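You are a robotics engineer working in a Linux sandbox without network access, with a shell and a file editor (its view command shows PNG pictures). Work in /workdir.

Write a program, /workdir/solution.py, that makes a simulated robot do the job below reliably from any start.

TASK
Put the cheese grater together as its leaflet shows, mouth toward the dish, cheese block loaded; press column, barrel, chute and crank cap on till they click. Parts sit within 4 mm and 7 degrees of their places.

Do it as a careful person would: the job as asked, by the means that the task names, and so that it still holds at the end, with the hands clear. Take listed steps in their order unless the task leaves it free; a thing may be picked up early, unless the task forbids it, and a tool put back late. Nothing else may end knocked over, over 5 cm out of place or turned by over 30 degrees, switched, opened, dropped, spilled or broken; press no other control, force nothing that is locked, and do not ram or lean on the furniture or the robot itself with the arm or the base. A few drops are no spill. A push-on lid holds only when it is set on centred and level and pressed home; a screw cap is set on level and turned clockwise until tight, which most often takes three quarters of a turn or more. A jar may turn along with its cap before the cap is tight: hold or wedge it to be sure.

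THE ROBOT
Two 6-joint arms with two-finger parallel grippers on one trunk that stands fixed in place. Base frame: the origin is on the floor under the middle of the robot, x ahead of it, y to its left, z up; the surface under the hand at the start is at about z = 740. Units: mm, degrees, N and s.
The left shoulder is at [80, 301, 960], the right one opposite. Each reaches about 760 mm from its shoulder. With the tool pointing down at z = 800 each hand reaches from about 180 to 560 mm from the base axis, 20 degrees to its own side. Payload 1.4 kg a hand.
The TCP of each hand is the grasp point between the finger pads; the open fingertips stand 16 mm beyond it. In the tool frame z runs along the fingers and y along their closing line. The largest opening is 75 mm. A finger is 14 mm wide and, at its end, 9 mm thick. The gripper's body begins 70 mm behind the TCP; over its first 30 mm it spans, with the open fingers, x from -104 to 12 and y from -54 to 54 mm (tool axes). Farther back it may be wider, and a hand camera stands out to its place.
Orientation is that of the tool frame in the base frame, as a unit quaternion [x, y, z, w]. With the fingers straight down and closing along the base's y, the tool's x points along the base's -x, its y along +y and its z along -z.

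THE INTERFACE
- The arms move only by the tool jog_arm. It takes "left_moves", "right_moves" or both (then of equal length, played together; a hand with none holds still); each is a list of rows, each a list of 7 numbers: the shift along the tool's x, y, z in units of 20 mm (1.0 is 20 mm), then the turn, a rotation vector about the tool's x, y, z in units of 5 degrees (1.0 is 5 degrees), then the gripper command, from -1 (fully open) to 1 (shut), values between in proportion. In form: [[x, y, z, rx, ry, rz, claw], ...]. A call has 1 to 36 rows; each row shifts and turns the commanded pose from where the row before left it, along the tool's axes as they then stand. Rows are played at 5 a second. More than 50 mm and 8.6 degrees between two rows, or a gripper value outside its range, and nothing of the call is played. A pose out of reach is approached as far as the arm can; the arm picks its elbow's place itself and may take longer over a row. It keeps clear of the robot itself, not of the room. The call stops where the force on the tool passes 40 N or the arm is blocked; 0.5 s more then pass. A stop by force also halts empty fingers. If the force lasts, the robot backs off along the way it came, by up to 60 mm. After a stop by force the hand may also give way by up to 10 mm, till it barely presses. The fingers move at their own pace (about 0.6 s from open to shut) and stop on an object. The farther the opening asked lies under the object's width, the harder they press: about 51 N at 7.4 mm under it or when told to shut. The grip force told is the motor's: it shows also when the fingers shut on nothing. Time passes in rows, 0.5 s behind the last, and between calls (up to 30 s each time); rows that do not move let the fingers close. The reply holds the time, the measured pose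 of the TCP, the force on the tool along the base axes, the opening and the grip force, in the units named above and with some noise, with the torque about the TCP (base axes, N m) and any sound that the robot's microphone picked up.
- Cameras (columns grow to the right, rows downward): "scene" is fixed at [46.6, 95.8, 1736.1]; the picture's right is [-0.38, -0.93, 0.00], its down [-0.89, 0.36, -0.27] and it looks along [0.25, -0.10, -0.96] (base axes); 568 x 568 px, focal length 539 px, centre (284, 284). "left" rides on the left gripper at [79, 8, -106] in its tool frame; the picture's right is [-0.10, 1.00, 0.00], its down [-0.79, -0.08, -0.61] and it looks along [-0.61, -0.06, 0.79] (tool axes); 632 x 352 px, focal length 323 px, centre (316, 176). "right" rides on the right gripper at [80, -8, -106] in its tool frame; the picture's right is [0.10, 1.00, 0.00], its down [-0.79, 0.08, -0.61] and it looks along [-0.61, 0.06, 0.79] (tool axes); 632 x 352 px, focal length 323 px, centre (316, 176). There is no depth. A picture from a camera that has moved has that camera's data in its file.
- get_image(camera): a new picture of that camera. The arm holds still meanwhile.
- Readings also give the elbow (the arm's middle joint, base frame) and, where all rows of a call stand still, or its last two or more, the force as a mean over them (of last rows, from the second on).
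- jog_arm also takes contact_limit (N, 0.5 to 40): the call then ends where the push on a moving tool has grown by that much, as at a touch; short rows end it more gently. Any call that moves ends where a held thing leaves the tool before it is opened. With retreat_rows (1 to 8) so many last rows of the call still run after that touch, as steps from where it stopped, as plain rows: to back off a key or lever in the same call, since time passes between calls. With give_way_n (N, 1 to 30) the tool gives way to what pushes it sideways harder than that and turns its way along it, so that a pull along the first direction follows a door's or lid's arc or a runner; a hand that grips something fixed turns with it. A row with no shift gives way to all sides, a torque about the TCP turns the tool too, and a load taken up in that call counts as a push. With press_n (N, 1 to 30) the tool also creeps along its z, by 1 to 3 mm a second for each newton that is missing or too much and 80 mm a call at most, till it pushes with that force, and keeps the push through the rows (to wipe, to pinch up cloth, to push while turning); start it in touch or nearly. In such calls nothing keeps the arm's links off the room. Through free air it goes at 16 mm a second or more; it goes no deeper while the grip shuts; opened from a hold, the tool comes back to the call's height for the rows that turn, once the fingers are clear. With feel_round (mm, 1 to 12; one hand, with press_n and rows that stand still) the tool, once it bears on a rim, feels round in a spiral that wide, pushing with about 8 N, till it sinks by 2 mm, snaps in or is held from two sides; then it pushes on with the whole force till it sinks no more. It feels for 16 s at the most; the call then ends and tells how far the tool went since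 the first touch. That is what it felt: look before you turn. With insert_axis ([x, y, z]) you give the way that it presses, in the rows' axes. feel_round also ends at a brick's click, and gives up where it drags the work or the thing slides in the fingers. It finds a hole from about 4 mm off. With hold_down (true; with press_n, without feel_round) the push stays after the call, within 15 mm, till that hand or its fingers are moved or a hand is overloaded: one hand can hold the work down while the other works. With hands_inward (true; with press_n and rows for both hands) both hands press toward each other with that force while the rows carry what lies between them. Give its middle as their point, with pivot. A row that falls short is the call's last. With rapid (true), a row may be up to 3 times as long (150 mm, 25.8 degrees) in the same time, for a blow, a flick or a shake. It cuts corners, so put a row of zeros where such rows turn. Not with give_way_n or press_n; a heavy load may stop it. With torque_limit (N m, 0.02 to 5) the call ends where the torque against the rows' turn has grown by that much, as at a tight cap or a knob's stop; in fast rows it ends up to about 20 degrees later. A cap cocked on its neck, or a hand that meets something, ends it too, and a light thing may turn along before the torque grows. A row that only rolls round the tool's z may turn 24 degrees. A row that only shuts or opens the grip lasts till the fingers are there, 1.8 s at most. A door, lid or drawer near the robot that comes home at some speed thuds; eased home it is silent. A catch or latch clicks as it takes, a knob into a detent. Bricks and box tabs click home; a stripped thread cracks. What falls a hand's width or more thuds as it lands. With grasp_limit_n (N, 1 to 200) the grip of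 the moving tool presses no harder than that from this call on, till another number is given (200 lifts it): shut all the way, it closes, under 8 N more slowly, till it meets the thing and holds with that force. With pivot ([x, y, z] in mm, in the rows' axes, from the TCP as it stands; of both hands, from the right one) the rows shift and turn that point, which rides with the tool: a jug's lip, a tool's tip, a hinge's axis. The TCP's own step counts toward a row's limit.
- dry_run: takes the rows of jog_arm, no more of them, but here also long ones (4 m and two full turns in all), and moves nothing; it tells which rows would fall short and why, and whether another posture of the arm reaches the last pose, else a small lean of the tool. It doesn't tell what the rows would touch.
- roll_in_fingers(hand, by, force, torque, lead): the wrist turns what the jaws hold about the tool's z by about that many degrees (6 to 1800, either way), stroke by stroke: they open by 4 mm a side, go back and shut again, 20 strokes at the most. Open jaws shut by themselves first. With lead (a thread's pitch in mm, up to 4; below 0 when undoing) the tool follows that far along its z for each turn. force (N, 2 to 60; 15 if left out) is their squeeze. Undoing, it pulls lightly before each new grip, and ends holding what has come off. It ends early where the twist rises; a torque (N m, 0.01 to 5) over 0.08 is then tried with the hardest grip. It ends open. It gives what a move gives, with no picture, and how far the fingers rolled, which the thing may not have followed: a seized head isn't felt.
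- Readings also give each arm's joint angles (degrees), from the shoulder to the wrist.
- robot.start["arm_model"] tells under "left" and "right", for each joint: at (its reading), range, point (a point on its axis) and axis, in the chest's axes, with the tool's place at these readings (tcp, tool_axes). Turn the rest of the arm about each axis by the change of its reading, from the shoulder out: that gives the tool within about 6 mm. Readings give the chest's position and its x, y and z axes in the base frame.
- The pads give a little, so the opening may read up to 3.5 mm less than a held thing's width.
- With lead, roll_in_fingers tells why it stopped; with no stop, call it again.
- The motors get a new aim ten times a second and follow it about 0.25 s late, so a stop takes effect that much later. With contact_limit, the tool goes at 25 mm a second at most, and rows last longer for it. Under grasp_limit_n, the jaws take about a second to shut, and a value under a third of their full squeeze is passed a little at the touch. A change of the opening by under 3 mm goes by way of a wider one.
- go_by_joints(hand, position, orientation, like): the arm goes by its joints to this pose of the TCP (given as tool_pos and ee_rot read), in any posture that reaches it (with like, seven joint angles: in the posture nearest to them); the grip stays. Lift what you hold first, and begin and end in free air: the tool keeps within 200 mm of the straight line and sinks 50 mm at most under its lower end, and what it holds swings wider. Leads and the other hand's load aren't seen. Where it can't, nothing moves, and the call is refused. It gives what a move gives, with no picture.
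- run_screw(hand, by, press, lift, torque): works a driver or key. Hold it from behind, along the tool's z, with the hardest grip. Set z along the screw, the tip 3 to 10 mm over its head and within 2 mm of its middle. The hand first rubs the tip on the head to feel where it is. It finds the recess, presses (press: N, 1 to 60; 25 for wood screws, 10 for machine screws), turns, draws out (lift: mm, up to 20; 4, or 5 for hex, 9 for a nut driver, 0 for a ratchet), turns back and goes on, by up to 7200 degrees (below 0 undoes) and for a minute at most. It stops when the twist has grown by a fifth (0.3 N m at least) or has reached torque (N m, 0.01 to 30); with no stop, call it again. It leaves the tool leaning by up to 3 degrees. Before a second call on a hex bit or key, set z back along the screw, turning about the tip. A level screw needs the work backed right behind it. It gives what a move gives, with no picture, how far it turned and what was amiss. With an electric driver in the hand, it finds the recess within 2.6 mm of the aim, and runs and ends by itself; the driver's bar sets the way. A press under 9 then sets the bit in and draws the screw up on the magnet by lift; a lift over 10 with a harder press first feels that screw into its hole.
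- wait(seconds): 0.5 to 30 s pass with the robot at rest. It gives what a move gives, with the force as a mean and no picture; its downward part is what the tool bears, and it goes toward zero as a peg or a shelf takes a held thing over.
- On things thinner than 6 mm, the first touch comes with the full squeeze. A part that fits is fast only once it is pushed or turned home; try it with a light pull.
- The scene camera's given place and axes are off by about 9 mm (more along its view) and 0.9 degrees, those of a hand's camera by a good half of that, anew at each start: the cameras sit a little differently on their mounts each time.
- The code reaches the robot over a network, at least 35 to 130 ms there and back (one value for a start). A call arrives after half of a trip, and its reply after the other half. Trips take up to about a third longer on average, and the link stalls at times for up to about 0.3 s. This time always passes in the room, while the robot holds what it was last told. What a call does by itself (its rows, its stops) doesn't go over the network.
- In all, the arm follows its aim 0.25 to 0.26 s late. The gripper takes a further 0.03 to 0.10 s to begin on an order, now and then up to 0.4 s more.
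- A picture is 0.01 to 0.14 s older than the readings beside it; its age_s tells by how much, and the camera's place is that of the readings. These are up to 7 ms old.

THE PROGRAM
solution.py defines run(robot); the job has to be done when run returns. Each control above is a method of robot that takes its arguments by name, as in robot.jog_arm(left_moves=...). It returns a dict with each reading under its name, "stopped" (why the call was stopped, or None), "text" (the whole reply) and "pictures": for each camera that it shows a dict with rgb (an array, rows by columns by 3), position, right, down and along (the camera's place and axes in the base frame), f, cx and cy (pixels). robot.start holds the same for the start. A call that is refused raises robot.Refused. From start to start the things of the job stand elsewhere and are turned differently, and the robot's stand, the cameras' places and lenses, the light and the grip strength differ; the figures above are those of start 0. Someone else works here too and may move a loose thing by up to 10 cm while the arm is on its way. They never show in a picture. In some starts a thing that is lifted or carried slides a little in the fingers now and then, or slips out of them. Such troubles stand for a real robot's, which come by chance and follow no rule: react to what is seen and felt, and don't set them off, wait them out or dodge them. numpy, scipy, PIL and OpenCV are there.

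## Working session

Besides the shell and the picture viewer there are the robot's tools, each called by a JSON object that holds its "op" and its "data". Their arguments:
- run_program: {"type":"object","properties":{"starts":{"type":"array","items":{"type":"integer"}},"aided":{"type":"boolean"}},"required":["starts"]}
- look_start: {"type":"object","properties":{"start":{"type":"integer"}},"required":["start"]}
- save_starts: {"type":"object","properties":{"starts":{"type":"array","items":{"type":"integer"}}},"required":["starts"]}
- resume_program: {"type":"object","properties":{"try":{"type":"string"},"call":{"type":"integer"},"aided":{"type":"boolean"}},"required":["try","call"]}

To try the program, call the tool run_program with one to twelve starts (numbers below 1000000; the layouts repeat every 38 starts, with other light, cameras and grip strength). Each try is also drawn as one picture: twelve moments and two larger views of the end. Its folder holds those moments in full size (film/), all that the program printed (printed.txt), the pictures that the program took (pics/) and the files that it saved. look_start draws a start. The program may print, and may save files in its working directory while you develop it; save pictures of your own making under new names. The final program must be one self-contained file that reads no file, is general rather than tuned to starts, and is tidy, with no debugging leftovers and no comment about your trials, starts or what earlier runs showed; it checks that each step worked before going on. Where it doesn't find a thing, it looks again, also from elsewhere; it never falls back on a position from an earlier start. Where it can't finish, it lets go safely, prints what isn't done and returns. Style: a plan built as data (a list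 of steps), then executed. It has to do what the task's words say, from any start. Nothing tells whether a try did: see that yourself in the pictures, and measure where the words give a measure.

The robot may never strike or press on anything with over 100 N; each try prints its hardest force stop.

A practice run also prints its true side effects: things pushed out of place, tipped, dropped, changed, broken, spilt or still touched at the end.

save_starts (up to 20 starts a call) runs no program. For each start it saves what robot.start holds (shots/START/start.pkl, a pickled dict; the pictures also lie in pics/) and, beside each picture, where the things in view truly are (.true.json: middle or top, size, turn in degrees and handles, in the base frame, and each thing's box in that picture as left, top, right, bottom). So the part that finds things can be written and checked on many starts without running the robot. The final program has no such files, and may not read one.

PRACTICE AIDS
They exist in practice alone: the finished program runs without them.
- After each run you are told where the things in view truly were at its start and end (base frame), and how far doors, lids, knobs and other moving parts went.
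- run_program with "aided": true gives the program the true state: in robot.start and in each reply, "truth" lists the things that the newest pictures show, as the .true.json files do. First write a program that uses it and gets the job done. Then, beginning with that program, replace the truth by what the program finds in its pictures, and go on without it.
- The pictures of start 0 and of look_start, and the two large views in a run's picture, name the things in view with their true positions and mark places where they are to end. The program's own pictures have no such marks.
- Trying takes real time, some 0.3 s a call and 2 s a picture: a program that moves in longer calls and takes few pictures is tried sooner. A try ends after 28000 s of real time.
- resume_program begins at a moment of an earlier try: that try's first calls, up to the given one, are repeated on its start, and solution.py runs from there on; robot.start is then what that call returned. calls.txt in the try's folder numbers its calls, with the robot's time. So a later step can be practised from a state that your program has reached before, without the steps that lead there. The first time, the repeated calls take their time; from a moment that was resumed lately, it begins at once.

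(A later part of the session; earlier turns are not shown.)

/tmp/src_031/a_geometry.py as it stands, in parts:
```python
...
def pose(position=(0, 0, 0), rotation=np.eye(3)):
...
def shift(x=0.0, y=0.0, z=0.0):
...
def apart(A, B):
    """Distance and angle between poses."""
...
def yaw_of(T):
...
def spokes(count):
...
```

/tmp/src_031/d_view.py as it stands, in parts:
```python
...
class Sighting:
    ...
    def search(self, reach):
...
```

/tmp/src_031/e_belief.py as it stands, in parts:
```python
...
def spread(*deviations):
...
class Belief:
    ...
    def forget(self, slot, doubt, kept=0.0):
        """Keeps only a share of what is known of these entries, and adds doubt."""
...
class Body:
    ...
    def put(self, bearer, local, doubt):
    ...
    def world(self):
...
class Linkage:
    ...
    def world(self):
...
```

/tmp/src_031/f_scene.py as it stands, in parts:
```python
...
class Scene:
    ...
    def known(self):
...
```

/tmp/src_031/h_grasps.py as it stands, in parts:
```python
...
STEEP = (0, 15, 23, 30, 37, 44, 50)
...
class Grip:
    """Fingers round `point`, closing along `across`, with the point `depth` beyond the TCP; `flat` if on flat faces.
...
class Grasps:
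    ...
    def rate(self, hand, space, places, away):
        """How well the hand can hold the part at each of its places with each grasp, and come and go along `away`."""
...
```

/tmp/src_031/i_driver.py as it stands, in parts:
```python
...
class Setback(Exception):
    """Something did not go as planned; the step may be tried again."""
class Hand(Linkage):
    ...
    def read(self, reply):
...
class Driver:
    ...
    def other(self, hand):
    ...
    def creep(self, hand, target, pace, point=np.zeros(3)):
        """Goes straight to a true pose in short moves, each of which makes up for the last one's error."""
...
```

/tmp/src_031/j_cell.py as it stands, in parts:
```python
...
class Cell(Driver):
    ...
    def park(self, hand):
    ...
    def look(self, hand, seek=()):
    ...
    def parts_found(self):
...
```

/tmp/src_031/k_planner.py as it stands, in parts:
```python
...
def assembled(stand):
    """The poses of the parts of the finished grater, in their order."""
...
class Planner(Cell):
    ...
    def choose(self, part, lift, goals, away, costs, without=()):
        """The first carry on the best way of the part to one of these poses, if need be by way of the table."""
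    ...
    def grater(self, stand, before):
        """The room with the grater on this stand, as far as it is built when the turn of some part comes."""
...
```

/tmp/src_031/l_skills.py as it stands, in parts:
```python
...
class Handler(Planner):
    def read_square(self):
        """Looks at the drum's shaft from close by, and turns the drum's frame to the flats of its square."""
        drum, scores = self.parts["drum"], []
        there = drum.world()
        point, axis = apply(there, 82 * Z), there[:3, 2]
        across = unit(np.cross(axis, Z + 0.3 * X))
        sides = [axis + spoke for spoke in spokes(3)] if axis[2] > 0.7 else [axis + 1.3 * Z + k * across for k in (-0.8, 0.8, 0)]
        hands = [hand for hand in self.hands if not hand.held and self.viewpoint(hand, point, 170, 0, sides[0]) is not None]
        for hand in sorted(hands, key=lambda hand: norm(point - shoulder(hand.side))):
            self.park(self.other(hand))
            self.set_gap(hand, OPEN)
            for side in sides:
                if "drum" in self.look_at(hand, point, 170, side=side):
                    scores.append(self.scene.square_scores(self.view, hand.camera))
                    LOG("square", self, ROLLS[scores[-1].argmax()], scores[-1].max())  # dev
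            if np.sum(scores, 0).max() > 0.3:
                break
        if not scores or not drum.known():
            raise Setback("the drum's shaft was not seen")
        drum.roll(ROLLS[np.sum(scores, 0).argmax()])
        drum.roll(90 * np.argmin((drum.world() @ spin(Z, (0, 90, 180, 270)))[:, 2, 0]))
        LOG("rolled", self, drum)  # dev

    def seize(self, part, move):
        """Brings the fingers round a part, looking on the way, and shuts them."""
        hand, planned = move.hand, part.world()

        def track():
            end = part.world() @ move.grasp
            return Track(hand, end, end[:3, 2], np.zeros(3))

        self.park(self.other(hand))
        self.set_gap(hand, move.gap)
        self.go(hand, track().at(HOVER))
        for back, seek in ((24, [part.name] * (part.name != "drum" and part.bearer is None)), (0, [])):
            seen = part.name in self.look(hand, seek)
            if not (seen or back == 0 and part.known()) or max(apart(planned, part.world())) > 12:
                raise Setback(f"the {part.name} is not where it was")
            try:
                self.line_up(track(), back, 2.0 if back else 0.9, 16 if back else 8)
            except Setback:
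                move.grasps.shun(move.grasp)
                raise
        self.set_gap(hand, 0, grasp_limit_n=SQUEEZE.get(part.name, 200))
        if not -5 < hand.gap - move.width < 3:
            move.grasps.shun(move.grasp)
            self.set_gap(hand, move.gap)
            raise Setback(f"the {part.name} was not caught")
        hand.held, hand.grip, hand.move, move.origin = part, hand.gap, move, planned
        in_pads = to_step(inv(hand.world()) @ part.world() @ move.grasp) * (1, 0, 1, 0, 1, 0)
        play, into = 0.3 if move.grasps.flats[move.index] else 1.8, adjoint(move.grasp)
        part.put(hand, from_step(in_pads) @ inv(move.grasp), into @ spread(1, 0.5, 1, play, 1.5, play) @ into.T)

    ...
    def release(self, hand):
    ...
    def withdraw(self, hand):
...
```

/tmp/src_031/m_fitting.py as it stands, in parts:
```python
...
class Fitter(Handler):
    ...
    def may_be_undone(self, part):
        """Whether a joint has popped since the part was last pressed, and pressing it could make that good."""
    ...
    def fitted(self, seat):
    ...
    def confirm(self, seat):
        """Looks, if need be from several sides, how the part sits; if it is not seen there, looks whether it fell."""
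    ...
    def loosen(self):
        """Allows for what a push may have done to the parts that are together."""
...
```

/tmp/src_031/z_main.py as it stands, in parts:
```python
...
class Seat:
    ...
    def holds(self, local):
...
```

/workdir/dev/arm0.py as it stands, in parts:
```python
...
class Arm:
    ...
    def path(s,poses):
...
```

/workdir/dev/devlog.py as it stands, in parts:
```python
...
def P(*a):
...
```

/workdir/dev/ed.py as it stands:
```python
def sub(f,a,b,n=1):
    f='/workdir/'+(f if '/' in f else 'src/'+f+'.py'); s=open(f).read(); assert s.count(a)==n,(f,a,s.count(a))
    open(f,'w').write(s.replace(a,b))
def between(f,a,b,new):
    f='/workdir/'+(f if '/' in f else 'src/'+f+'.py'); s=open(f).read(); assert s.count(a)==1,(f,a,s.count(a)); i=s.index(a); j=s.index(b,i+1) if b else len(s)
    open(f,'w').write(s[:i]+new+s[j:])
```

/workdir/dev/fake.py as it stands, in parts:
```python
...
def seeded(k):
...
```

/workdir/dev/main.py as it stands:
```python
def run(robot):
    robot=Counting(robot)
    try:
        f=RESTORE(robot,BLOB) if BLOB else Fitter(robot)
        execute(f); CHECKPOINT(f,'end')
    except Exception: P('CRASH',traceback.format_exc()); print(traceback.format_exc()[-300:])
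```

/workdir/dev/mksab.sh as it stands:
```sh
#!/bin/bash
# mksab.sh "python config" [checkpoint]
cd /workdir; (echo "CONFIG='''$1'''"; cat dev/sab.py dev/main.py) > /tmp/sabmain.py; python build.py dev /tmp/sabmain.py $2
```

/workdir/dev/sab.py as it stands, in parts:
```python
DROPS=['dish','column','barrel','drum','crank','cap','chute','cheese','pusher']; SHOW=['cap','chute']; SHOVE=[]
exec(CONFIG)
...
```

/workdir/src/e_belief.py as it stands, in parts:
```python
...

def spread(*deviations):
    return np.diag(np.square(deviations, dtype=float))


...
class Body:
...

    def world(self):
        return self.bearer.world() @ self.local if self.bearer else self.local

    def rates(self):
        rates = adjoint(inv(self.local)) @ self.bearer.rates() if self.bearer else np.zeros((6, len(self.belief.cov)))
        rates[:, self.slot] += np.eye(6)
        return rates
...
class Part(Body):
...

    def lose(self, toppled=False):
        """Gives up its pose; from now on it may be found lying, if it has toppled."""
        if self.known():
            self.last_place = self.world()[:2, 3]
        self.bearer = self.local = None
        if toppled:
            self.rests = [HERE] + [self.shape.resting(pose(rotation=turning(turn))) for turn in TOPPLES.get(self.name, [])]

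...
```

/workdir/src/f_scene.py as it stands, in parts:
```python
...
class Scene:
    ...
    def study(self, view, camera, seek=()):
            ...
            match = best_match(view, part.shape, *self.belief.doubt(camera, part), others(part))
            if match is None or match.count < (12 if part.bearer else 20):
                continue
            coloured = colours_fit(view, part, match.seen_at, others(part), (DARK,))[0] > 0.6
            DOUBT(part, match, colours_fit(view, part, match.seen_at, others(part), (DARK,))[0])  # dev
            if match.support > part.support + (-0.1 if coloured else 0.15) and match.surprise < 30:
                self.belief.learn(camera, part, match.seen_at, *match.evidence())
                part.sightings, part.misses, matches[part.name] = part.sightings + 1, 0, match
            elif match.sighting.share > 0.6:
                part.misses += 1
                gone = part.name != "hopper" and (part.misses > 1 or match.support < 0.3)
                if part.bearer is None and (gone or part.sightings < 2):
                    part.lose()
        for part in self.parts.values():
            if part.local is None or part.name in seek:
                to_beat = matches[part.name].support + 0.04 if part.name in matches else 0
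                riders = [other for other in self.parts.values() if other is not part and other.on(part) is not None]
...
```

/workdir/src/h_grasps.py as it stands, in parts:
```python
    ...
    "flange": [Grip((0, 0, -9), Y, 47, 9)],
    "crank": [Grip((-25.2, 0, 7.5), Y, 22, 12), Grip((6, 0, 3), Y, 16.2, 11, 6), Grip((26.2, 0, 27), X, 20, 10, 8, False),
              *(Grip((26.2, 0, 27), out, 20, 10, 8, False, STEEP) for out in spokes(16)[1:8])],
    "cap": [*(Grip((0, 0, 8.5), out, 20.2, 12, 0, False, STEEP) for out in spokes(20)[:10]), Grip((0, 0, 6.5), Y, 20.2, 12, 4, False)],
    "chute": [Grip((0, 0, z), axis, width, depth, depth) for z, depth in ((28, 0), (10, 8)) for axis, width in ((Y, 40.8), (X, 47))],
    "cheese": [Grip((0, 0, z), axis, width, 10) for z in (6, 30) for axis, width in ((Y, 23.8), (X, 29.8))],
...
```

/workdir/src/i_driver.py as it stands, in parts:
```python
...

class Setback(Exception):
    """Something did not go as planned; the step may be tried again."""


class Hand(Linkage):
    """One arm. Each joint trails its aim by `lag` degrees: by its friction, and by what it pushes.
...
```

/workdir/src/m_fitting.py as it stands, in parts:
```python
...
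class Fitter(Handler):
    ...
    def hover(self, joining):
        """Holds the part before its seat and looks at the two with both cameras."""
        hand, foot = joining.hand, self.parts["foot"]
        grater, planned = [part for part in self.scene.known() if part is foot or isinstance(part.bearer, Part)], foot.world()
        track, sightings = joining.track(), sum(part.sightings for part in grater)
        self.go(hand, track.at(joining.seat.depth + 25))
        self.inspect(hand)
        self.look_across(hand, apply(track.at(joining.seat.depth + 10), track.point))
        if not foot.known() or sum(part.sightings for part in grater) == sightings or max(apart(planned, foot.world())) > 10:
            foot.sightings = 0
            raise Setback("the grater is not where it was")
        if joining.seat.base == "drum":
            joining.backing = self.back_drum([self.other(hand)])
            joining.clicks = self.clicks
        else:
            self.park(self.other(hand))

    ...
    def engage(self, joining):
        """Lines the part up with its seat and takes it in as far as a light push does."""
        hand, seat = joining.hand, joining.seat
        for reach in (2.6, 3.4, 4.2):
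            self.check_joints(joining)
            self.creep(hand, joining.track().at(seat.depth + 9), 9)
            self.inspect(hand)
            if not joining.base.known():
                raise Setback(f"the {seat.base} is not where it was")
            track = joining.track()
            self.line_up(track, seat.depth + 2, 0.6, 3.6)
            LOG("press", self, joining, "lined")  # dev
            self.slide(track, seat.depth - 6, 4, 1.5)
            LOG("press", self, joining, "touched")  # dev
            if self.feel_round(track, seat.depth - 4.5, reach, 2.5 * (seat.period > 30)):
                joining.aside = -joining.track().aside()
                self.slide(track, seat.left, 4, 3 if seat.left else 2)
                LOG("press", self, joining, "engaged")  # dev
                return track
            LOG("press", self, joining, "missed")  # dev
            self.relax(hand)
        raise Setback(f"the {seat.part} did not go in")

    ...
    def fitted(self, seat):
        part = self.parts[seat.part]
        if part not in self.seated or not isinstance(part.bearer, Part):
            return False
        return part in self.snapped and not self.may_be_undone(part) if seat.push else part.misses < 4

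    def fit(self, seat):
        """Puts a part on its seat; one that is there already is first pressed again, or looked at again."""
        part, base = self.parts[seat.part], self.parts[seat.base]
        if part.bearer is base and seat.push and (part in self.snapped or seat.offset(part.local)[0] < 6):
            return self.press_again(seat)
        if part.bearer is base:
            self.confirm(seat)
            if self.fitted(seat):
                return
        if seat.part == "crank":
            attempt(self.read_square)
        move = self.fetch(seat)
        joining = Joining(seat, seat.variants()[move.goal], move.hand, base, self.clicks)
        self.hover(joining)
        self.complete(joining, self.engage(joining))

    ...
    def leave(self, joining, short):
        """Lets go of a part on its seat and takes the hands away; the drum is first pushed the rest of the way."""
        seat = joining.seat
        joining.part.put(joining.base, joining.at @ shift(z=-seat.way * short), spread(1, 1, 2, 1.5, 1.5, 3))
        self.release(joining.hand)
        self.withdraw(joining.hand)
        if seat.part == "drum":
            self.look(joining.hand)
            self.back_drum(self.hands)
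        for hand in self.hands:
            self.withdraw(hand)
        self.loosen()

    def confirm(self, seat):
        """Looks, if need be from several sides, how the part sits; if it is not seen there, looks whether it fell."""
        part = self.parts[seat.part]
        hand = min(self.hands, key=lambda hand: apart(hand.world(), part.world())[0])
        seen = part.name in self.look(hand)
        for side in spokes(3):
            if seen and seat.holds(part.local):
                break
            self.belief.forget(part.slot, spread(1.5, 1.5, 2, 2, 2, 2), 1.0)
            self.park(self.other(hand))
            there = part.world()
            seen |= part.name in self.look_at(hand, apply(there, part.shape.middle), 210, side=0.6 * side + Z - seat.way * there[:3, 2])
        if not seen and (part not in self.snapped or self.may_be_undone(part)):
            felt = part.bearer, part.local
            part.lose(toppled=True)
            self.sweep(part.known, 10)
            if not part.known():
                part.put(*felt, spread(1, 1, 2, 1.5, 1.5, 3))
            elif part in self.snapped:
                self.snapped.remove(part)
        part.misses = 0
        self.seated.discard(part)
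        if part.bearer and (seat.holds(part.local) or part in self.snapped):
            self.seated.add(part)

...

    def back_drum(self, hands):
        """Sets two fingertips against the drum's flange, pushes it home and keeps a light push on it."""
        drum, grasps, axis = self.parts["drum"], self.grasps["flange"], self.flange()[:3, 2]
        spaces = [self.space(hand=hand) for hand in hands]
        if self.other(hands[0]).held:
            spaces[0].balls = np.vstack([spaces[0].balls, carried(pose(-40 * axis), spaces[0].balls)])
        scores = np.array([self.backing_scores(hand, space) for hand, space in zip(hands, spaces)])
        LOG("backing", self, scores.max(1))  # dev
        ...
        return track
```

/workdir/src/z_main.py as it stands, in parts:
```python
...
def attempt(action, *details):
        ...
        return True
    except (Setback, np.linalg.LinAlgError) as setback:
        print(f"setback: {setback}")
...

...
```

```bash
cd /workdir && for r in 029_start117 029_start118 023_start78 023_start81 023_start106; do echo $r; awk '/SEATED dish/{s=1} s&&/LOOK/{ if (match($0,/dish:[0-9.]+\/[0-9]+/)) printf "%s ", substr($0,RSTART+5,RLENGTH-5); else if (match($0,/dish\([^)]*\)/)) printf "[%s] ", substr($0,RSTART+5,RLENGTH-6)}' runs/$r/log.txt; echo; done; sed -n '/^class Match/,/^def candidates/p' src/d_view.py; cat > /tmp/lagstat.py <<'E'
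import sys,re,numpy as np
FR=np.array([0.08,0.16,0.15,0.6,0.55,0.5])
tot=0
for d in sys.argv[1:]:
    L=open(d+'/log.txt').read().splitlines()
    for i,l in enumerate(L):
        if 'grasp_limit_n' in l:
            j=i-1; n=0
            while n<2:
                j-=1; n+=' LOOK ' in L[j]
            out=[]
            for a,b in zip(L[j:i],L[j+1:i]):
                if ' step ' in b and ' jog ' in a:
                    F=np.array(re.search(r'F \[(.*?)\]',a).group(1).split(),float); lag=np.array(re.search(r'lag \[(.*?)\]',b).group(1).split(),float); tot+=1
                    ex=np.maximum(np.abs(lag)-FR,0)
                    if ex[3:].max()>0.9 or np.linalg.norm(F)>10.5: out.append(f'{ex[3:].max():.1f}/{np.linalg.norm(F):.0f}')
            if out: print(d[5:],l.split()[0],[x for x in L[:i] if 'CHOOSE' in x or 'STAND' in x][-1].split()[3],*out)
print(tot)
E
python /tmp/lagstat.py runs/02[1-9]_start*
```

```text
029_start117
0.85/170 0.73/109 [s0.37 n132 u0 c1.00 v0.42] [s0.17 n120 u0 c1.00 v0.41] [s0.35 n143 u2 c1.00 v0.53] [s0.18 n203 u0 c0.53 v0.72] 
029_start118
0.76/261 0.86/29 0.86/40 0.79/29 0.76/225 0.77/180 0.83/276 0.81/253 0.83/276 [s0.09 n272 u0 c0.62 v0.89] [s0.10 n234 u1 c0.63 v0.73] [s0.06 n275 u0 c0.32 v0.88] [s0.11 n293 u4 c0.54 v0.92] [s0.10 n275 u1 c0.16 v0.89] 
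023_start78
0.76/115 0.78/55 0.80/174 0.67/216 0.81/283 0.80/267 0.79/282 0.68/26 0.77/96 0.85/124 0.81/118 0.76/155 0.74/127 0.76/156 0.83/92 0.73/237 0.87/34 0.81/182 0.80/154 0.75/255 0.79/105 0.72/167 0.51/19 0.72/34 0.79/93 0.76/81 0.82/41 0.67/105 0.78/270 0.62/40 0.65/98 0.73/130 0.69/97 0.78/270 0.61/83 0.71/120 0.73/127 0.69/95 0.66/98 0.83/34 0.68/81 0.84/43 0.84/54 0.78/98 0.73/96 0.72/129 0.81/34 0.81/130 0.81/97 0.78/99 0.70/118 
023_start81
0.73/78 0.69/118 0.79/109 0.79/295 0.75/260 0.77/292 0.81/296 0.92/147 0.92/105 0.87/33 0.79/140 0.86/71 0.84/57 0.66/27 0.77/128 0.78/231 0.72/217 0.70/134 0.78/102 0.82/150 0.81/68 0.77/130 0.80/234 0.85/75 0.74/85 0.72/139 0.82/210 0.78/106 0.76/130 0.79/230 0.81/190 0.81/137 0.82/185 0.85/55 0.81/74 0.81/124 0.84/112 0.78/40 0.78/37 0.75/136 0.74/131 0.75/261 0.65/93 0.85/146 0.72/61 0.61/85 0.57/82 0.63/103 0.85/273 0.75/41 0.66/95 0.67/131 0.84/138 
023_start106
0.69/39 0.68/34 0.77/256 0.74/32 0.86/18 0.82/125 0.82/204 0.75/264 0.76/107 0.79/164 0.76/111 0.81/105 0.73/130 0.68/82 0.77/250 0.69/141 0.66/110 0.70/124 0.84/176 0.84/170 0.82/174 0.81/181 0.81/191 0.72/80 0.77/229 0.75/143 0.76/130 0.76/212 0.80/164 0.73/252 0.63/98 0.73/102 0.79/63 0.70/83 0.65/30 0.81/88 0.75/82 0.77/78 0.79/161 0.67/75 0.75/17 0.71/15 0.80/176 0.73/82 0.86/27 0.79/40 0.85/66 0.82/82 0.83/103 0.84/99 0.82/70 0.83/100 0.84/94 0.75/172 0.80/120 0.75/195 0.61/132 0.60/127 0.65/122 0.78/73 
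class Match:
    """A shape's pose in a picture, fitted to the edges from a first guess."""

    STAGES = ((6, 2.5), (4, 1.3), (3, 0.8))

    def __init__(self, view, shape, expected, doubt, guess, others):
        self.seen_at, prior = guess, inv(doubt)
        for reach, blur in self.STAGES:
            self.sighting = Sighting(view, shape, self.seen_at, others, reach)
            for _ in range(4):
                rates, miss, weight = self.sighting.equations(self.seen_at, blur)
                weighted = rates.T * weight / (3 * blur ** 2)
                self.information, self.pull = weighted @ rates, weighted @ miss
                off = to_step(inv(expected) @ self.seen_at)
                step = np.linalg.solve(prior + self.information, self.pull - prior @ off)
                self.seen_at = self.seen_at @ from_step(step)
                self.pull = self.pull - self.information @ step
        self.count = len(self.sighting.points)
        self.support = self.sighting.support(self.seen_at)
        self.surprise = off @ prior @ off
        self.merit = self.count * (self.support - 0.3) - self.surprise

    def evidence(self):
        """Information and pull, less what the shape's own small errors leave open."""
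        ray = inv(self.seen_at)[:3, 3]
        errors = block_diag(0.12 ** 2 * np.eye(3) + 0.004 ** 2 * np.outer(ray, ray), 0.15 ** 2 * np.eye(3))
        damping = inv(np.eye(6) + self.information @ errors)
        return damping @ self.information, damping @ self.pull


def guesses(view, shape, expected, doubt, others, count=3):
    """The poses that the edges favour, on a grid along the directions of most doubt, each with its merit."""
    sighting = Sighting(view, shape, expected, others, reach=0, most=90)
    if len(sighting.points) < 10:
        return []
    root = np.linalg.cholesky(doubt)
    _, spreads, axes = np.linalg.svd(sighting.equations(expected, 1.0)[0] @ root / np.sqrt(len(sighting.points)), False)
    spacing = max(1.5, (np.prod(6 * spreads[:4] + 1) / 6000) ** (1 / 3))
    ranges = [np.arange(-(3 * s // spacing), 3 * s // spacing + 1) * spacing / s for s in spreads[:4] + 1e-9]
    sigmas = grid(*ranges)
    sigmas = sigmas[norm(sigmas, axis=1) < 3.5]
    poses = expected @ from_step(sigmas @ axes[:4] @ root.T)
    merits = view.edginess(apply(poses, sighting.points), sighting) - 0.5 * np.sum(sigmas ** 2, 1)
    found = []
    while len(found) < count and merits.max() > -np.inf:
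        best = merits.argmax()
        found.append((merits[best], poses[best]))
        merits[norm((sigmas - sigmas[best]) * spreads[:4], axis=1) < 4] = -np.inf
    return found


def best_match(view, shape, expected, doubt, others):
    found = guesses(view, shape, expected, doubt, others)
    matches = [Match(view, shape, expected, doubt, guess, others) for merit, guess in found if merit >= 0.8 * found[0][0]]
    return max(matches, key=lambda match: match.merit, default=None)


def colours_fit(view, part, seen_at, others, shades=()):
    """The shares of the part's colours and these shades inside its outline, and of its main colour and of wood round it."""
    inside = view.silhouette([(part.shape, seen_at)])
    free = (view.blocked == 0) & (view.silhouette(others) == 0)
    within = view.colours[free & (grown(1 - inside, 2) == 0)]
    around = view.colours[free & (grown(inside, 6) > grown(inside, 2))]
    if min(len(within), len(around)) < 20:
        return 1.0, 0.0, 1.0
    return np.isin(within, part.colours + part.shades + shades).mean(), np.mean(around == part.colours[0]), np.mean(around == WOOD)


def on_level(view, camera, pixels, height):
    """Where the rays through these pixels meet a level plane."""
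    rays = view.ray(pixels) @ camera[:3, :3].T
    return camera[:3, 3] + rays * (height - camera[2, 3]) / np.minimum(rays[:, 2:], -1e-3)


def candidates(view, camera, part, rest, others, allowed):
021_start43 [579 crank 1.7/16 1.2/16 1.2/16 0.8/18 0.7/18 0.8/21 0.6/22 0.8/23
021_start68 [168 column 1.2/8 1.2/10 0.3/12 1.1/1 0.9/2
023_start81 [316 drum 1.0/2
028_start78 [1017 crank 0.4/11
029_start117 [144 column 1.7/10 1.8/10 1.1/7 0.7/12 0.4/11 0.5/12 0.5/13
891
```

```bash
cd /workdir && python - <<'E'
exec(open('/workdir/dev/ed.py').read())
sub('f_scene',"elif match.sighting.share > 0.6:","elif match.sighting.share > 0.6 or part.bearer and match.count > 100 and match.support < 0.42:")
sub('m_fitting',"""        return part in self.snapped and not self.may_be_undone(part) if seat.push else part.misses < 4
""","""        return part in self.snapped and not self.may_be_undone(part) if seat.push else part.misses < 2 or self.held_fast(part)

    def held_fast(self, part):
        return self.parts["cap" if part.name in ("drum", "crank") else part.name] in self.snapped
""")
sub('m_fitting',"""        if part.bearer is base:
            self.confirm(seat)
            if self.fitted(seat):
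                return
""","""        if part.bearer is base:
            self.confirm(seat)
            if seat.part == "drum" and part.bearer is base and not self.fitted(seat):
                self.push_drum_home()
                return self.confirm(seat)
            if self.fitted(seat) or not self.parts_found():
                return
""")
sub('m_fitting',"""        self.withdraw(joining.hand)
        if seat.part == "drum":
            self.look(joining.hand)
            self.back_drum(self.hands)
        for hand in self.hands:
            self.withdraw(hand)
        self.loosen()
""","""        self.withdraw(joining.hand)
        self.withdraw(self.other(joining.hand))
        if seat.part == "drum":
            self.look(joining.hand)
            self.push_drum_home()
        self.loosen()
""")
sub('m_fitting',"""    def back_drum(self, hands):
""","""    def push_drum_home(self):
        self.withdraw(self.back_drum(self.hands).hand)

    def back_drum(self, hands):
""")
sub('m_fitting',"""            self.belief.forget(part.slot, spread(1.5, 1.5, 2, 2, 2, 2), 1.0)
            self.park(self.other(hand))
""","""            if not part.known():
                raise Setback("the grater is not where it was")
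            self.belief.forget(part.slot, spread(1.5, 1.5, 2, 2, 2, 2) * (1 if seen or seat.push else 4), 1.0)
            self.park(self.other(hand))
""")
sub('m_fitting',"(seat.holds(part.local) or part in self.snapped):","(seat.holds(part.local) or self.held_fast(part)):")
sub('z_main',"except (Setback, np.linalg.LinAlgError) as setback:","except Exception as setback:")
E
cat >> dev/sab.py <<'E'
_confirm=Fitter.confirm
def confirm2(s,seat):
    _confirm(s,seat)
    if seat.part in KNOCK:
        KNOCK.remove(seat.part); d=s.parts['dish']; was=d.bearer,d.local.copy(); P('SABOTAGE knock dish')
        m=s.choose(d,20*Z,d.world()[None],20*Z,0.0); s.seize(d,m); h=m.hand; T=h.world(); out=-s.parts['foot'].world()[:3,0]
        s.creep(h,pose(9*Z)@T,5); s.creep(h,pose(5*Z+8*np.cross(Z,out))@T,5); s.release(h); d.put(*was,spread(.3,.3,.3,.3,.3,.3)); s.withdraw(h)
Fitter.confirm=confirm2
E
sed -i 's/; SHOVE=\[\]$/; SHOVE=[]; KNOCK=[]/' dev/sab.py; head -2 dev/sab.py; sleep 420; cat /tmp/allfake.out; cat /tmp/a.txt /tmp/b.txt | grep -v "is put" | tr '\n' ' '
```

```text
DROPS=['dish','column','barrel','drum','crank','cap','chute','cheese','pusher']; SHOW=['cap','chute']; SHOVE=[]; KNOCK=[]
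exec(CONFIG)
0 calls 439 secs 27 2 calls 496 secs 37 4 calls 488 secs 32 6 calls 438 secs 30 8 calls 517 secs 73 10 calls 482 secs 38 12 calls 493 secs 42 14 calls 461 secs 46 16 calls 560 secs 61 18 calls 408 secs 21 20 calls 498 secs 58 22 calls 440 secs 25 24 calls 522 secs 66 26 calls 459 secs 29 28 calls 535 secs 59 30 calls 431 secs 29 32 calls 434 secs 25 1 calls 494 secs 40 3 calls 503 secs 44 5 calls 438 secs 26 7 calls 460 secs 47 9 calls 543 secs 63 11 calls 452 secs 43 13 calls 476 secs 28 15 calls 427 secs 23 17 calls 586 secs 51 19 calls 509 secs 50 21 calls 443 secs 32 23 calls 507 secs 57 25 calls 456 secs 24 27 calls 461 secs 32 29 calls 487 secs 34 31 calls 520 secs 48 33 calls 497 secs 42 
```

```bash
cd /workdir && python - <<'E'
exec(open('/workdir/dev/ed.py').read())
sub('i_driver','''class Setback(Exception):
    """Something did not go as planned; the step may be tried again."""


''','')
sub('e_belief','''def spread(*deviations):''','''class Setback(Exception):
    """Something did not go as planned; the step may be tried again."""


def spread(*deviations):''')
sub('e_belief','''    def lose(self, toppled=False):''','''    def world(self):
        if self.local is None:
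            raise Setback(f"the {self.name} is not where it was")
        return super().world()

    def lose(self, toppled=False):''')
sub('m_fitting','''            if not part.known():
                raise Setback("the grater is not where it was")
            self.belief.forget''','''            self.belief.forget''')
sub('m_fitting','''            if not joining.base.known():
                raise Setback(f"the {seat.base} is not where it was")
''','')
sub('m_fitting',"if not foot.known() or sum(part.sightings for part in grater) == sightings or max(apart(planned, foot.world())) > 10:","if max(apart(planned, foot.world())) > 10 or sum(part.sightings for part in grater) == sightings:")
sub('l_skills','''            seen = part.name in self.look(hand, seek)
            if not (seen or back == 0 and part.known()) or max(apart(planned, part.world())) > 12:
''','''            if part.name not in self.look(hand, seek) and back or max(apart(planned, part.world())) > 12:
''')
sub('l_skills','''        if not scores or not drum.known():
            raise Setback("the drum's shaft was not seen")
''','''        if not scores or not drum.known():
            raise Setback("the drum's shaft was not seen")
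''')
E
grep -n "np.sum(scores, 0).max()" src/l_skills.py; sleep 100; cat /tmp/allfake.out | cut -c1-700
```

```text
19:            if np.sum(scores, 0).max() > 0.3:
0:439,27 2:496,37 4:488,32 6:438,30 8:517,73 10:482,38 12:493,42 14:461,46 16:560,61 18:408,21 20:498,58 22:440,25 24:522,66 26:459,29 28:535,59 30:431,29 32:434,25 34:433,53 36:486,47 1:494,40 3:503,44 5:438,26 7:460,47 9:543,63 11:452,43 13:476,28 15:427,23 17:586,51 19:509,50 21:443,32 23:507,57 25:456,24 27:461,32 29:487,34 31:520,48 33:497,42 35:449,45 37:462,30 
2 [0 0s] STAND [322.  68. 740.] yaw -89 tilt 0 -> [340.  60. 740.] yaw -78 tilt 0 [] 
6 [0 0s] STEP move the parts over which the grater would grow
8 [0 0s] STEP move the parts over which the grater would grow
8 [238 0s] CHOOSE crank [510. 128. 740.] yaw 82 tilt 0  take 33 end -6 direct -inf stops 235 score -3
10 [0 0s] STAND [393.  93. 740.] yaw -93 tilt 0 -> [420.  80. 740.] yaw -78 tilt 0 [] 
12 [223 0s] CHOOSE crank [587. 236. 740.] yaw 21 tilt 0  take 33 end 33 direct -inf stops 235 score 15
16 [0 0s] STAND [491. 142. 740.] yaw 180 tilt 0 -> [500. 160. 740.] yaw -90 tilt 0 ['barrel'] 
16 [24 0s] STAND [491. 142. 740.] yaw 180 tilt 0 -> [500. 160. 740.] yaw -90 tilt 0 [] 
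16 [54 0s] STEP move the parts over which the grater would grow
16 [54 0s] CHOOSE column [527. 362. 740.] yaw -17 tilt 0  take -inf end 37 direct -inf stops 1 score -inf
16 [78 0s] STEP move the parts over which the grater would grow
16 [101 0s] STEP move the parts over which the grater would grow
20 [246 0s] CHOOSE crank [541. 368. 740.] yaw -79 tilt 0  take 30 end 33 direct -inf stops 343 score 9
22 [0 0s] STAND [309. 225. 740.] yaw 98 tilt 0 -> [320. 100. 740.] yaw 98 tilt 0 [] 
24 [279 0s] CHOOSE crank [418. 388. 740.] yaw -121 tilt 0  take 29 end 33 direct -inf stops 379 score 6
26 [0 0s] STAND [358.  47. 740.] yaw -95 tilt 0 -> [360.  40. 740.] yaw -78 tilt 0 [] 
28 [0 0s] STAND [354.  47. 740.] yaw -121 tilt 0 -> [400.  60. 740.] yaw -121 tilt 0 [] 
28 [333 0s] CHOOSE cap [231. -64. 740.] yaw 99 tilt 0  take 12 end 33 direct 12 stops 1 score 14
30 [0 0s] STAND [288.  81. 740.] yaw 6 tilt 0 -> [280.  60. 740.] yaw 78 tilt 0 [] 
30 [63 0s] CHOOSE column [271. 209. 740.] yaw -143 tilt 0  take -inf end 37 direct -inf stops 1 score -inf
32 [0 0s] STAND [369. 125. 740.] yaw -82 tilt 0 -> [380. 140. 740.] yaw -102 tilt 0 [] 
34 [189 0s] CHOOSE crank [339. -82. 740.] yaw -138 tilt 0  take 33 end 33 direct -inf stops 271 score 14
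36 [218 0s] CHOOSE crank [659. 178. 740.] yaw -124 tilt 0  take 28 end 33 direct -inf stops 235 score 10
1 [0 0s] STAND [399. 114. 740.] yaw -90 tilt 0 -> [400. 160. 740.] yaw -90 tilt 0 ['barrel'] 
1 [23 0s] STAND [399. 114. 740.] yaw -90 tilt 0 -> [400. 160. 740.] yaw -90 tilt 0 [] 
1 [398 0s] CHOOSE cheese [ 658. -116.  740.] yaw -58 tilt 0  take -0 end 35 direct -inf stops 19 score 3
3 [0 0s] STEP move the parts over which the grater would grow
5 [0 0s] STAND [309. 169. 740.] yaw 94 tilt 0 -> [320. 100. 740.] yaw 102 tilt 0 [] 
7 [194 0s] CHOOSE crank [507.  21. 740.] yaw -92 tilt 0  take 29 end 36 direct -inf stops 307 score 9
9 [0 0s] STAND [400. 142. 740.] yaw 77 tilt 0 -> [400.  60. 740.] yaw 78 tilt 0 ['pusher'] 
9 [25 0s] STAND [400. 142. 740.] yaw 77 tilt 0 -> [400.  60. 740.] yaw 78 tilt 0 [] 
9 [157 0s] CHOOSE drum [628.   6. 740.] yaw -98 tilt 0  take 20 end 35 direct -inf stops 1233 score 16
13 [0 0s] STAND [355. 120. 740.] yaw -90 tilt 0 -> [360. 120. 740.] yaw -66 tilt 0 ['pusher'] 
13 [23 0s] STAND [355. 120. 740.] yaw -90 tilt 0 -> [360. 120. 740.] yaw -66 tilt 0 [] 
17 [0 0s] STAND [414. 147. 740.] yaw 99 tilt 0 -> [420.  80. 740.] yaw 114 tilt 0 [] 
17 [28 0s] STEP move the parts over which the grater would grow
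19 [0 0s] STAND [421. 177. 740.] yaw -20 tilt 0 -> [420. 180. 740.] yaw -90 tilt 0 [] 
19 [267 0s] CHOOSE crank [ 593. -100.  740.] yaw 164 tilt 0  take 29 end 33 direct -inf stops 379 score 5
23 [0 0s] STAND [340.  85. 740.] yaw -95 tilt 0 -> [340. 140. 740.] yaw -95 tilt 0 [] 
23 [56 0s] CHOOSE column [300. 398. 740.] yaw -142 tilt 0  take 7 end 37 direct 7 stops 1 score 10
25 [0 0s] STAND [368. 104. 740.] yaw 91 tilt 0 -> [360.  60. 740.] yaw 91 tilt 0 [] 
29 [0 0s] STAND [309.  28. 740.] yaw -94 tilt 0 -> [320.  20. 740.] yaw -78 tilt 0 [] 
31 [267 0s] CHOOSE crank [485.8 280.  740. ] yaw 20 tilt 0  take 34 end 33 direct -inf stops 235 score 15
33 [0 0s] STAND [398. 178. 740.] yaw 74 tilt 0 -> [400. 120. 740.] yaw 102 tilt 0 ['cheese'] 
33 [22 0s] STAND [398. 178. 740.] yaw 74 tilt 0 -> [400. 120. 740.] yaw 102 tilt 0 [] 
35 [210 0s] CHOOSE crank [443. 210. 740.] yaw -80 tilt 0  take 34 end 33 direct -inf stops 217 score 16
37 [0 0s] STAND [328. 100. 740.] yaw -93 tilt 0 -> [360.  40. 740.] yaw -66 tilt 0 [] 
```

```bash
cd /workdir && python build.py dev && cat > /tmp/e1.py <<'E'
import sys; sys.path.insert(0,'/workdir/dev')
from fake import *
for k in map(int,sys.argv[1:]):
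    f=seeded(k); stand=f.parts['foot'].world()
    built, space = assembled(stand), f.grater(stand, "drum")
    built["flange"], built["drum"], axis = built["drum"], built["drum"] @ shift(z=-9), built["drum"][:3, 2]
    print(k,stand[:2,3],round(yaw_of(stand)))
    for name,away in (('crank',45),('cap',35),('flange',-20),('drum',-80)):
        g=f.grasps[name]; s=''
        for h in f.hands:
            r=g.rate(h,space,built[name][None],away*axis)[0]; rr=np.where(g.standing|(away<0),r,-np.inf); i=rr.argmax(); T=g.poses[i]; j=r.argmax()
            s+=f" | {h.name[0]} {rr[i]:.0f} w{g.widths[i]} tilt {np.degrees(np.arctan2(T[2,0],-T[2,2])):.0f} any {r[j]:.0f} tilt {np.degrees(np.arctan2(g.poses[j][2,0],-g.poses[j][2,2])):.0f}"
        print('  ',name,s)
E
python /tmp/e1.py 1 2 10 13 37 8
```

```text
2533 lines
1 [399. 114.] -90
   crank  | l -inf w22.0 tilt 0 any 21 tilt -90 | r 13 w22.0 tilt 22 any 33 tilt 30
   cap  | l -inf w20.2 tilt 0 any 32 tilt -105 | r 28 w20.2 tilt 23 any 37 tilt 30
   flange  | l 37 w47 tilt -150 any 37 tilt -150 | r -inf w47 tilt 75 any -inf tilt 75
   drum  | l 35 w54.4 tilt -150 any 35 tilt -150 | r -inf w50.0 tilt 10 any -inf tilt 10
2 [322.  68.] -89
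   crank  | l -inf w22.0 tilt 0 any 25 tilt -90 | r 14 w22.0 tilt 22 any 33 tilt 30
   cap  | l -inf w20.2 tilt 0 any 32 tilt -105 | r 26 w20.2 tilt 23 any 37 tilt 37
   flange  | l 37 w47 tilt -150 any 37 tilt -150 | r 37 w47 tilt 75 any 37 tilt 75
   drum  | l 35 w54.4 tilt -150 any 35 tilt -150 | r -2 w54.4 tilt 60 any -2 tilt 60
10 [393.  93.] -93
   crank  | l -inf w22.0 tilt 0 any 19 tilt -90 | r 13 w22.0 tilt 22 any 33 tilt 30
   cap  | l -inf w20.2 tilt 0 any 32 tilt -105 | r 24 w20.2 tilt -44 any 37 tilt 37
   flange  | l 37 w47 tilt -150 any 37 tilt -150 | r -inf w47 tilt 75 any -inf tilt 75
   drum  | l 35 w54.4 tilt -150 any 35 tilt -150 | r -inf w50.0 tilt 10 any -inf tilt 10
13 [355. 120.] -90
   crank  | l -inf w22.0 tilt 0 any 29 tilt -90 | r 13 w22.0 tilt 22 any 33 tilt 30
   cap  | l -inf w20.2 tilt 0 any 32 tilt -105 | r 23 w20.2 tilt -44 any 37 tilt 37
   flange  | l 37 w47 tilt -150 any 37 tilt -150 | r -inf w47 tilt 75 any -inf tilt 75
   drum  | l 35 w54.4 tilt 150 any 35 tilt 150 | r -14 w54.4 tilt 60 any -14 tilt 60
37 [328. 100.] -93
   crank  | l -inf w22.0 tilt 0 any 30 tilt -90 | r 13 w22.0 tilt 22 any 33 tilt 30
   cap  | l -inf w20.2 tilt 0 any 32 tilt -105 | r 23 w20.2 tilt 23 any 37 tilt 37
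   flange  | l 37 w47 tilt -150 any 37 tilt -150 | r 36 w47 tilt 75 any 36 tilt 75
   drum  | l 35 w54.4 tilt 150 any 35 tilt 150 | r -2 w54.4 tilt 60 any -2 tilt 60
8 [380. 102.] -52
   crank  | l -inf w22.0 tilt 0 any -inf tilt 0 | r 29 w20.0 tilt -50 any 29 tilt -50
   cap  | l -inf w20.2 tilt 0 any 32 tilt -105 | r 37 w20.2 tilt -44 any 37 tilt -50
   flange  | l 37 w47 tilt -150 any 37 tilt -150 | r -inf w47 tilt 75 any -inf tilt 75
   drum  | l 35 w54.4 tilt -135 any 35 tilt -135 | r -inf w50.0 tilt 10 any -inf tilt 10
```

```bash
cd /workdir && python - <<'E'
exec(open('/workdir/dev/ed.py').read())
sub('h_grasps','''    "crank": [Grip((-25.2, 0, 7.5), Y, 22, 12), Grip((6, 0, 3), Y, 16.2, 11, 6), Grip((26.2, 0, 27), X, 20, 10, 8, False),
              *(Grip((26.2, 0, 27), out, 20, 10, 8, False, STEEP) for out in spokes(16)[1:8])],
    "cap": [*(Grip((0, 0, 8.5), out, 20.2, 12, 0, False, STEEP) for out in spokes(20)[:10]), Grip((0, 0, 6.5), Y, 20.2, 12, 4, False)],
''','''    "crank": [Grip((-25.2, 0, 7.5), Y, 22, 12), Grip((-25.2, 0, 10.6), Y, 22, 12, 1, tilts=(30,)), Grip((6, 0, 3), Y, 16.2, 11, 6),
              Grip((26.2, 0, 27), X, 20, 10, 8, False), *(Grip((26.2, 0, 27), out, 20, 10, 8, False, STEEP) for out in spokes(16)[1:8])],
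    "cap": [*(Grip((0, 0, z), out, 20.2, 12, cost, False, tilts) for out in spokes(20)[:10] for z, cost, tilts in ((8.5, 0, STEEP), (10.6, 2, (30,)))),
            Grip((0, 0, 6.5), Y, 20.2, 12, 4, False)],
''')
E
python build.py dev; python /tmp/e1.py 1 13 37 8; export OMP_NUM_THREADS=1 OPENBLAS_NUM_THREADS=1; (FK=a python dev/fake.py 8 20 24 1 28 16 > /tmp/a.txt 2>&1 & FK=b python dev/fake.py 36 7 19 9 12 23 > /tmp/b.txt 2>&1; wait); cat /tmp/a.txt /tmp/b.txt | grep -v "is put" | tr '\n' ' '; cat /tmp/fk[ab]/log.txt | grep '=====\|CHOOSE\|STAND\|STEP move' | awk '/=====/{k=$4; n=0} /STAND|STEP move/{print k,$0} /CHOOSE/{ if (($NF=="-inf" || $NF+0<17) && n++<3) print k, $0}' | cut -c1-150
```

```text
2534 lines
1 [399. 114.] -90
   crank  | l -inf w22.0 tilt 0 any 21 tilt -90 | r 34 w22.0 tilt 30 any 34 tilt 30
   cap  | l -inf w20.2 tilt 0 any 32 tilt -105 | r 35 w20.2 tilt 30 any 37 tilt 30
   flange  | l 37 w47 tilt -150 any 37 tilt -150 | r -inf w47 tilt 75 any -inf tilt 75
   drum  | l 35 w54.4 tilt -150 any 35 tilt -150 | r -inf w50.0 tilt 10 any -inf tilt 10
13 [355. 120.] -90
   crank  | l -inf w22.0 tilt 0 any 29 tilt -90 | r 34 w22.0 tilt 30 any 34 tilt 30
   cap  | l -inf w20.2 tilt 0 any 32 tilt -105 | r 35 w20.2 tilt 30 any 37 tilt 37
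   flange  | l 37 w47 tilt -150 any 37 tilt -150 | r -inf w47 tilt 75 any -inf tilt 75
   drum  | l 35 w54.4 tilt 150 any 35 tilt 150 | r -14 w54.4 tilt 60 any -14 tilt 60
37 [328. 100.] -93
   crank  | l -inf w22.0 tilt 0 any 30 tilt -90 | r 34 w22.0 tilt 30 any 34 tilt 30
   cap  | l -inf w20.2 tilt 0 any 32 tilt -105 | r 35 w20.2 tilt 30 any 37 tilt 37
   flange  | l 37 w47 tilt -150 any 37 tilt -150 | r 36 w47 tilt 75 any 36 tilt 75
   drum  | l 35 w54.4 tilt 150 any 35 tilt 150 | r -2 w54.4 tilt 60 any -2 tilt 60
8 [380. 102.] -52
   crank  | l -inf w22.0 tilt 0 any -inf tilt 0 | r 29 w20.0 tilt -50 any 29 tilt -50
   cap  | l -inf w20.2 tilt 0 any 32 tilt -105 | r 37 w20.2 tilt -44 any 37 tilt -50
   flange  | l 37 w47 tilt -150 any 37 tilt -150 | r -inf w47 tilt 75 any -inf tilt 75
   drum  | l 35 w54.4 tilt -135 any 35 tilt -135 | r -inf w50.0 tilt 10 any -inf tilt 10
8 calls 511 secs 60 20 calls 494 secs 60 24 calls 529 secs 58 1 calls 469 secs 37 28 calls 526 secs 50 16 calls 597 secs 63 36 calls 484 secs 47 7 calls 466 secs 40 19 calls 542 secs 51 9 calls 518 secs 54 12 calls 498 secs 42 23 calls 527 secs 96 8 [0 0s] STEP move the parts over which the grater would grow
8 [238 0s] CHOOSE crank [510. 128. 740.] yaw 82 tilt 0  take 33 end -6 direct -inf stops 235 score -3
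8 [238 0s] CHOOSE crank [510. 128. 740.] yaw 82 tilt 0  take 33 end -6 direct -inf stops 235 score -3
20 [246 0s] CHOOSE crank [541. 368. 740.] yaw -79 tilt 0  take 32 end 34 direct -inf stops 361 score 9
20 [246 0s] CHOOSE crank [541. 368. 740.] yaw -79 tilt 0  take 32 end 34 direct -inf stops 361 score 9
20 [246 0s] CHOOSE crank [541. 368. 740.] yaw -79 tilt 0  take 32 end 34 direct -inf stops 289 score 12
24 [279 0s] CHOOSE crank [418. 388. 740.] yaw -121 tilt 0  take 29 end 34 direct -inf stops 271 score 10
24 [279 0s] CHOOSE crank [418. 388. 740.] yaw -121 tilt 0  take 29 end 34 direct -inf stops 271 score 10
24 [279 0s] CHOOSE crank [418. 388. 740.] yaw -121 tilt 0  take 29 end 34 direct -inf stops 235 score 11
1 [0 0s] STEP move the parts over which the grater would grow
1 [397 0s] CHOOSE cheese [ 658. -116.  740.] yaw -58 tilt 0  take -0 end 35 direct -0 stops 1 score 3
1 [397 0s] CHOOSE cheese [ 658. -116.  740.] yaw -58 tilt 0  take -0 end 35 direct -0 stops 1 score 3
28 [0 0s] STAND [354.  47. 740.] yaw -121 tilt 0 -> [360.  40. 740.] yaw -114 tilt 0 [] 
28 [332 0s] CHOOSE cap [231. -64. 740.] yaw 99 tilt 0  take 10 end 33 direct 10 stops 1 score 12
28 [332 0s] CHOOSE cap [231. -64. 740.] yaw 99 tilt 0  take 10 end 33 direct 10 stops 1 score 12
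28 [356 0s] CHOOSE cap [231. -64. 740.] yaw 99 tilt 0  take 10 end 33 direct 10 stops 1 score 12
16 [0 0s] STAND [491. 142. 740.] yaw 180 tilt 0 -> [500. 160. 740.] yaw -90 tilt 0 ['barrel'] 
16 [24 0s] STAND [491. 142. 740.] yaw 180 tilt 0 -> [500. 160. 740.] yaw -90 tilt 0 [] 
16 [54 0s] STEP move the parts over which the grater would grow
16 [54 0s] CHOOSE column [527. 362. 740.] yaw -17 tilt 0  take -inf end 37 direct -inf stops 1 score -inf
16 [54 0s] CHOOSE column [527. 362. 740.] yaw -17 tilt 0  take -inf end 37 direct -inf stops 1 score -inf
16 [54 0s] CHOOSE column [527. 362. 740.] yaw -17 tilt 0  take -inf end 37 direct -inf stops 1 score -inf
16 [78 0s] STEP move the parts over which the grater would grow
16 [101 0s] STEP move the parts over which the grater would grow
36 [218 0s] CHOOSE crank [659. 178. 740.] yaw -124 tilt 0  take 28 end 34 direct -inf stops 235 score 10
36 [218 0s] CHOOSE crank [659. 178. 740.] yaw -124 tilt 0  take 29 end 34 direct -114 stops 199 score 13
36 [240 0s] CHOOSE crank [403.8 343.  740. ] yaw 180 tilt 0  take 35 end 34 direct -inf stops 307 score 14
7 [194 0s] CHOOSE crank [507.  21. 740.] yaw -92 tilt 0  take 29 end 36 direct -inf stops 307 score 9
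7 [218 0s] CHOOSE crank [507.  21. 740.] yaw -92 tilt 0  take 29 end 36 direct -inf stops 163 score 14
7 [218 0s] CHOOSE crank [507.  21. 740.] yaw -92 tilt 0  take 29 end 36 direct -inf stops 163 score 15
19 [0 0s] STAND [421. 177. 740.] yaw -20 tilt 0 -> [420. 180. 740.] yaw -90 tilt 0 [] 
19 [267 0s] CHOOSE crank [ 593. -100.  740.] yaw 164 tilt 0  take 29 end 34 direct -inf stops 397 score 5
19 [267 0s] CHOOSE crank [ 593. -100.  740.] yaw 164 tilt 0  take 29 end 34 direct -inf stops 397 score 5
19 [267 0s] CHOOSE crank [ 593. -100.  740.] yaw 164 tilt 0  take 31 end 34 direct -inf stops 253 score 15
9 [0 0s] STAND [400. 142. 740.] yaw 77 tilt 0 -> [400.  60. 740.] yaw 78 tilt 0 ['pusher'] 
9 [25 0s] STAND [400. 142. 740.] yaw 77 tilt 0 -> [400.  60. 740.] yaw 78 tilt 0 [] 
9 [157 0s] CHOOSE drum [628.   6. 740.] yaw -98 tilt 0  take 20 end 35 direct -inf stops 1233 score 16
9 [157 0s] CHOOSE drum [628.   6. 740.] yaw -98 tilt 0  take 20 end 35 direct -inf stops 1233 score 16
9 [185 0s] CHOOSE drum [628.   6. 740.] yaw -97 tilt 0  take 20 end 35 direct -inf stops 1464 score 15
12 [223 0s] CHOOSE crank [587. 236. 740.] yaw 21 tilt 0  take 35 end 34 direct -inf stops 271 score 15
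23 [0 0s] STEP move the parts over which the grater would grow
23 [55 0s] CHOOSE column [300. 398. 740.] yaw -142 tilt 0  take 7 end 37 direct 7 stops 1 score 10
23 [55 0s] CHOOSE column [300. 398. 740.] yaw -142 tilt 0  take 7 end 37 direct 7 stops 1 score 10
23 [55 0s] CHOOSE column [300. 398. 740.] yaw -142 tilt 0  take 7 end 37 direct 7 stops 1 score 10
```

```bash
cd /workdir && cat /tmp/fk[ab]/log.txt | grep '=====\|CHOOSE\|STAND\|STEP move\|grasp_limit' | awk '/=====/{printf "\n%s:", $4} /CHOOSE/{l=$0; n=$4; sc=$NF; for(i=1;i<=NF;i++) if($i=="take") t=$(i+1)} /STAND/{n="foot"} /grasp_limit/{printf " %s(%s/%s)", n,t,sc}'; echo
```

```text
8: chute(37/37) dish(35/35) column(37/35) barrel(37/36) drum(37/21) drum(37/29) drum(37/35) pusher(37/37) crank(33/21) crank(29/27) cap(35/28) chute(37/35) cheese(37/35) pusher(37/30) pusher(37/37)
20: dish(37/37) column(37/36) barrel(36/29) barrel(37/35) drum(37/24) drum(37/27) drum(37/35) pusher(37/31) crank(32/22) crank(31/28) cap(30/27) chute(37/36) cheese(37/29) pusher(37/37)
24: dish(37/37) column(36/36) barrel(37/37) drum(37/19) drum(37/22) drum(35/23) drum(36/27) drum(37/32) pusher(37/37) crank(29/18) crank(29/23) cap(34/29) chute(37/35) cheese(37/34) pusher(37/36)
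1: cap(35/34) dish(37/37) column(37/36) barrel(37/28) drum(37/21) drum(32/22) drum(34/26) drum(37/35) crank(27/25) cap(35/20) chute(37/36) cheese(-0/3) pusher(37/32)
28: foot(37/32) dish(37/37) column(30/30) barrel(37/35) drum(37/23) drum(37/27) drum(37/37) crank(33/18) crank(34/22) crank(33/28) chute(29/30) cheese(37/37) cap(28/28) chute(37/36) cheese(37/35) pusher(37/37)
16: barrel(37/37) foot(37/37) drum(37/36) column(33/34) crank(14/15) dish(37/37) column(37/35) barrel(37/35) drum(36/23) drum(37/24) drum(37/31) crank(35/23) crank(31/31) cap(35/34) chute(37/33) cheese(37/29) cheese(37/35) pusher(37/29)
36: dish(37/37) column(37/35) barrel(37/34) drum(37/24) drum(35/29) drum(36/36) crank(29/13) crank(35/14) crank(33/17) cap(34/23) cap(34/30) chute(34/26) cheese(37/36) pusher(37/36)
7: dish(37/37) column(37/35) barrel(33/33) drum(37/23) drum(37/31) chute(37/37) crank(29/15) crank(32/19) cap(35/32) chute(37/35) cheese(37/35) pusher(26/26) pusher(37/37)
19: foot(37/37) dish(37/37) column(37/36) barrel(37/28) barrel(37/34) drum(30/20) drum(37/24) drum(35/34) chute(37/37) crank(31/22) crank(33/24) cap(34/25) chute(37/36) cheese(35/27) cheese(37/33) pusher(37/36)
9: pusher(37/37) foot(37/37) dish(37/37) column(37/36) barrel(37/35) chute(35/29) chute(37/36) drum(31/25) drum(36/32) crank(33/22) crank(35/28) cap(33/28) chute(37/36) cheese(37/34) pusher(37/30)
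12: dish(37/37) column(37/36) barrel(37/36) drum(37/23) drum(36/28) drum(37/35) crank(35/19) crank(34/23) crank(34/24) cap(35/22) cap(29/28) chute(34/34) cheese(37/30) pusher(37/35)
23: chute(37/37) dish(37/37) barrel(37/37) column(37/30) column(37/37) barrel(37/30) barrel(37/36) drum(37/24) drum(37/28) crank(34/10) chute(37/37) crank(29/13) cap(35/21) chute(37/36) cheese(37/35) pusher(37/36)
```

```bash
cd /workdir && rm -rf /tmp/src_032 && cp -r src /tmp/src_032 && dev/mksab.sh "DROPS=['cap','chute','cheese','pusher'];SHOW=[];SHOVE=['barrel'];KNOCK=['dish']"
```

```text
2571 lines
```

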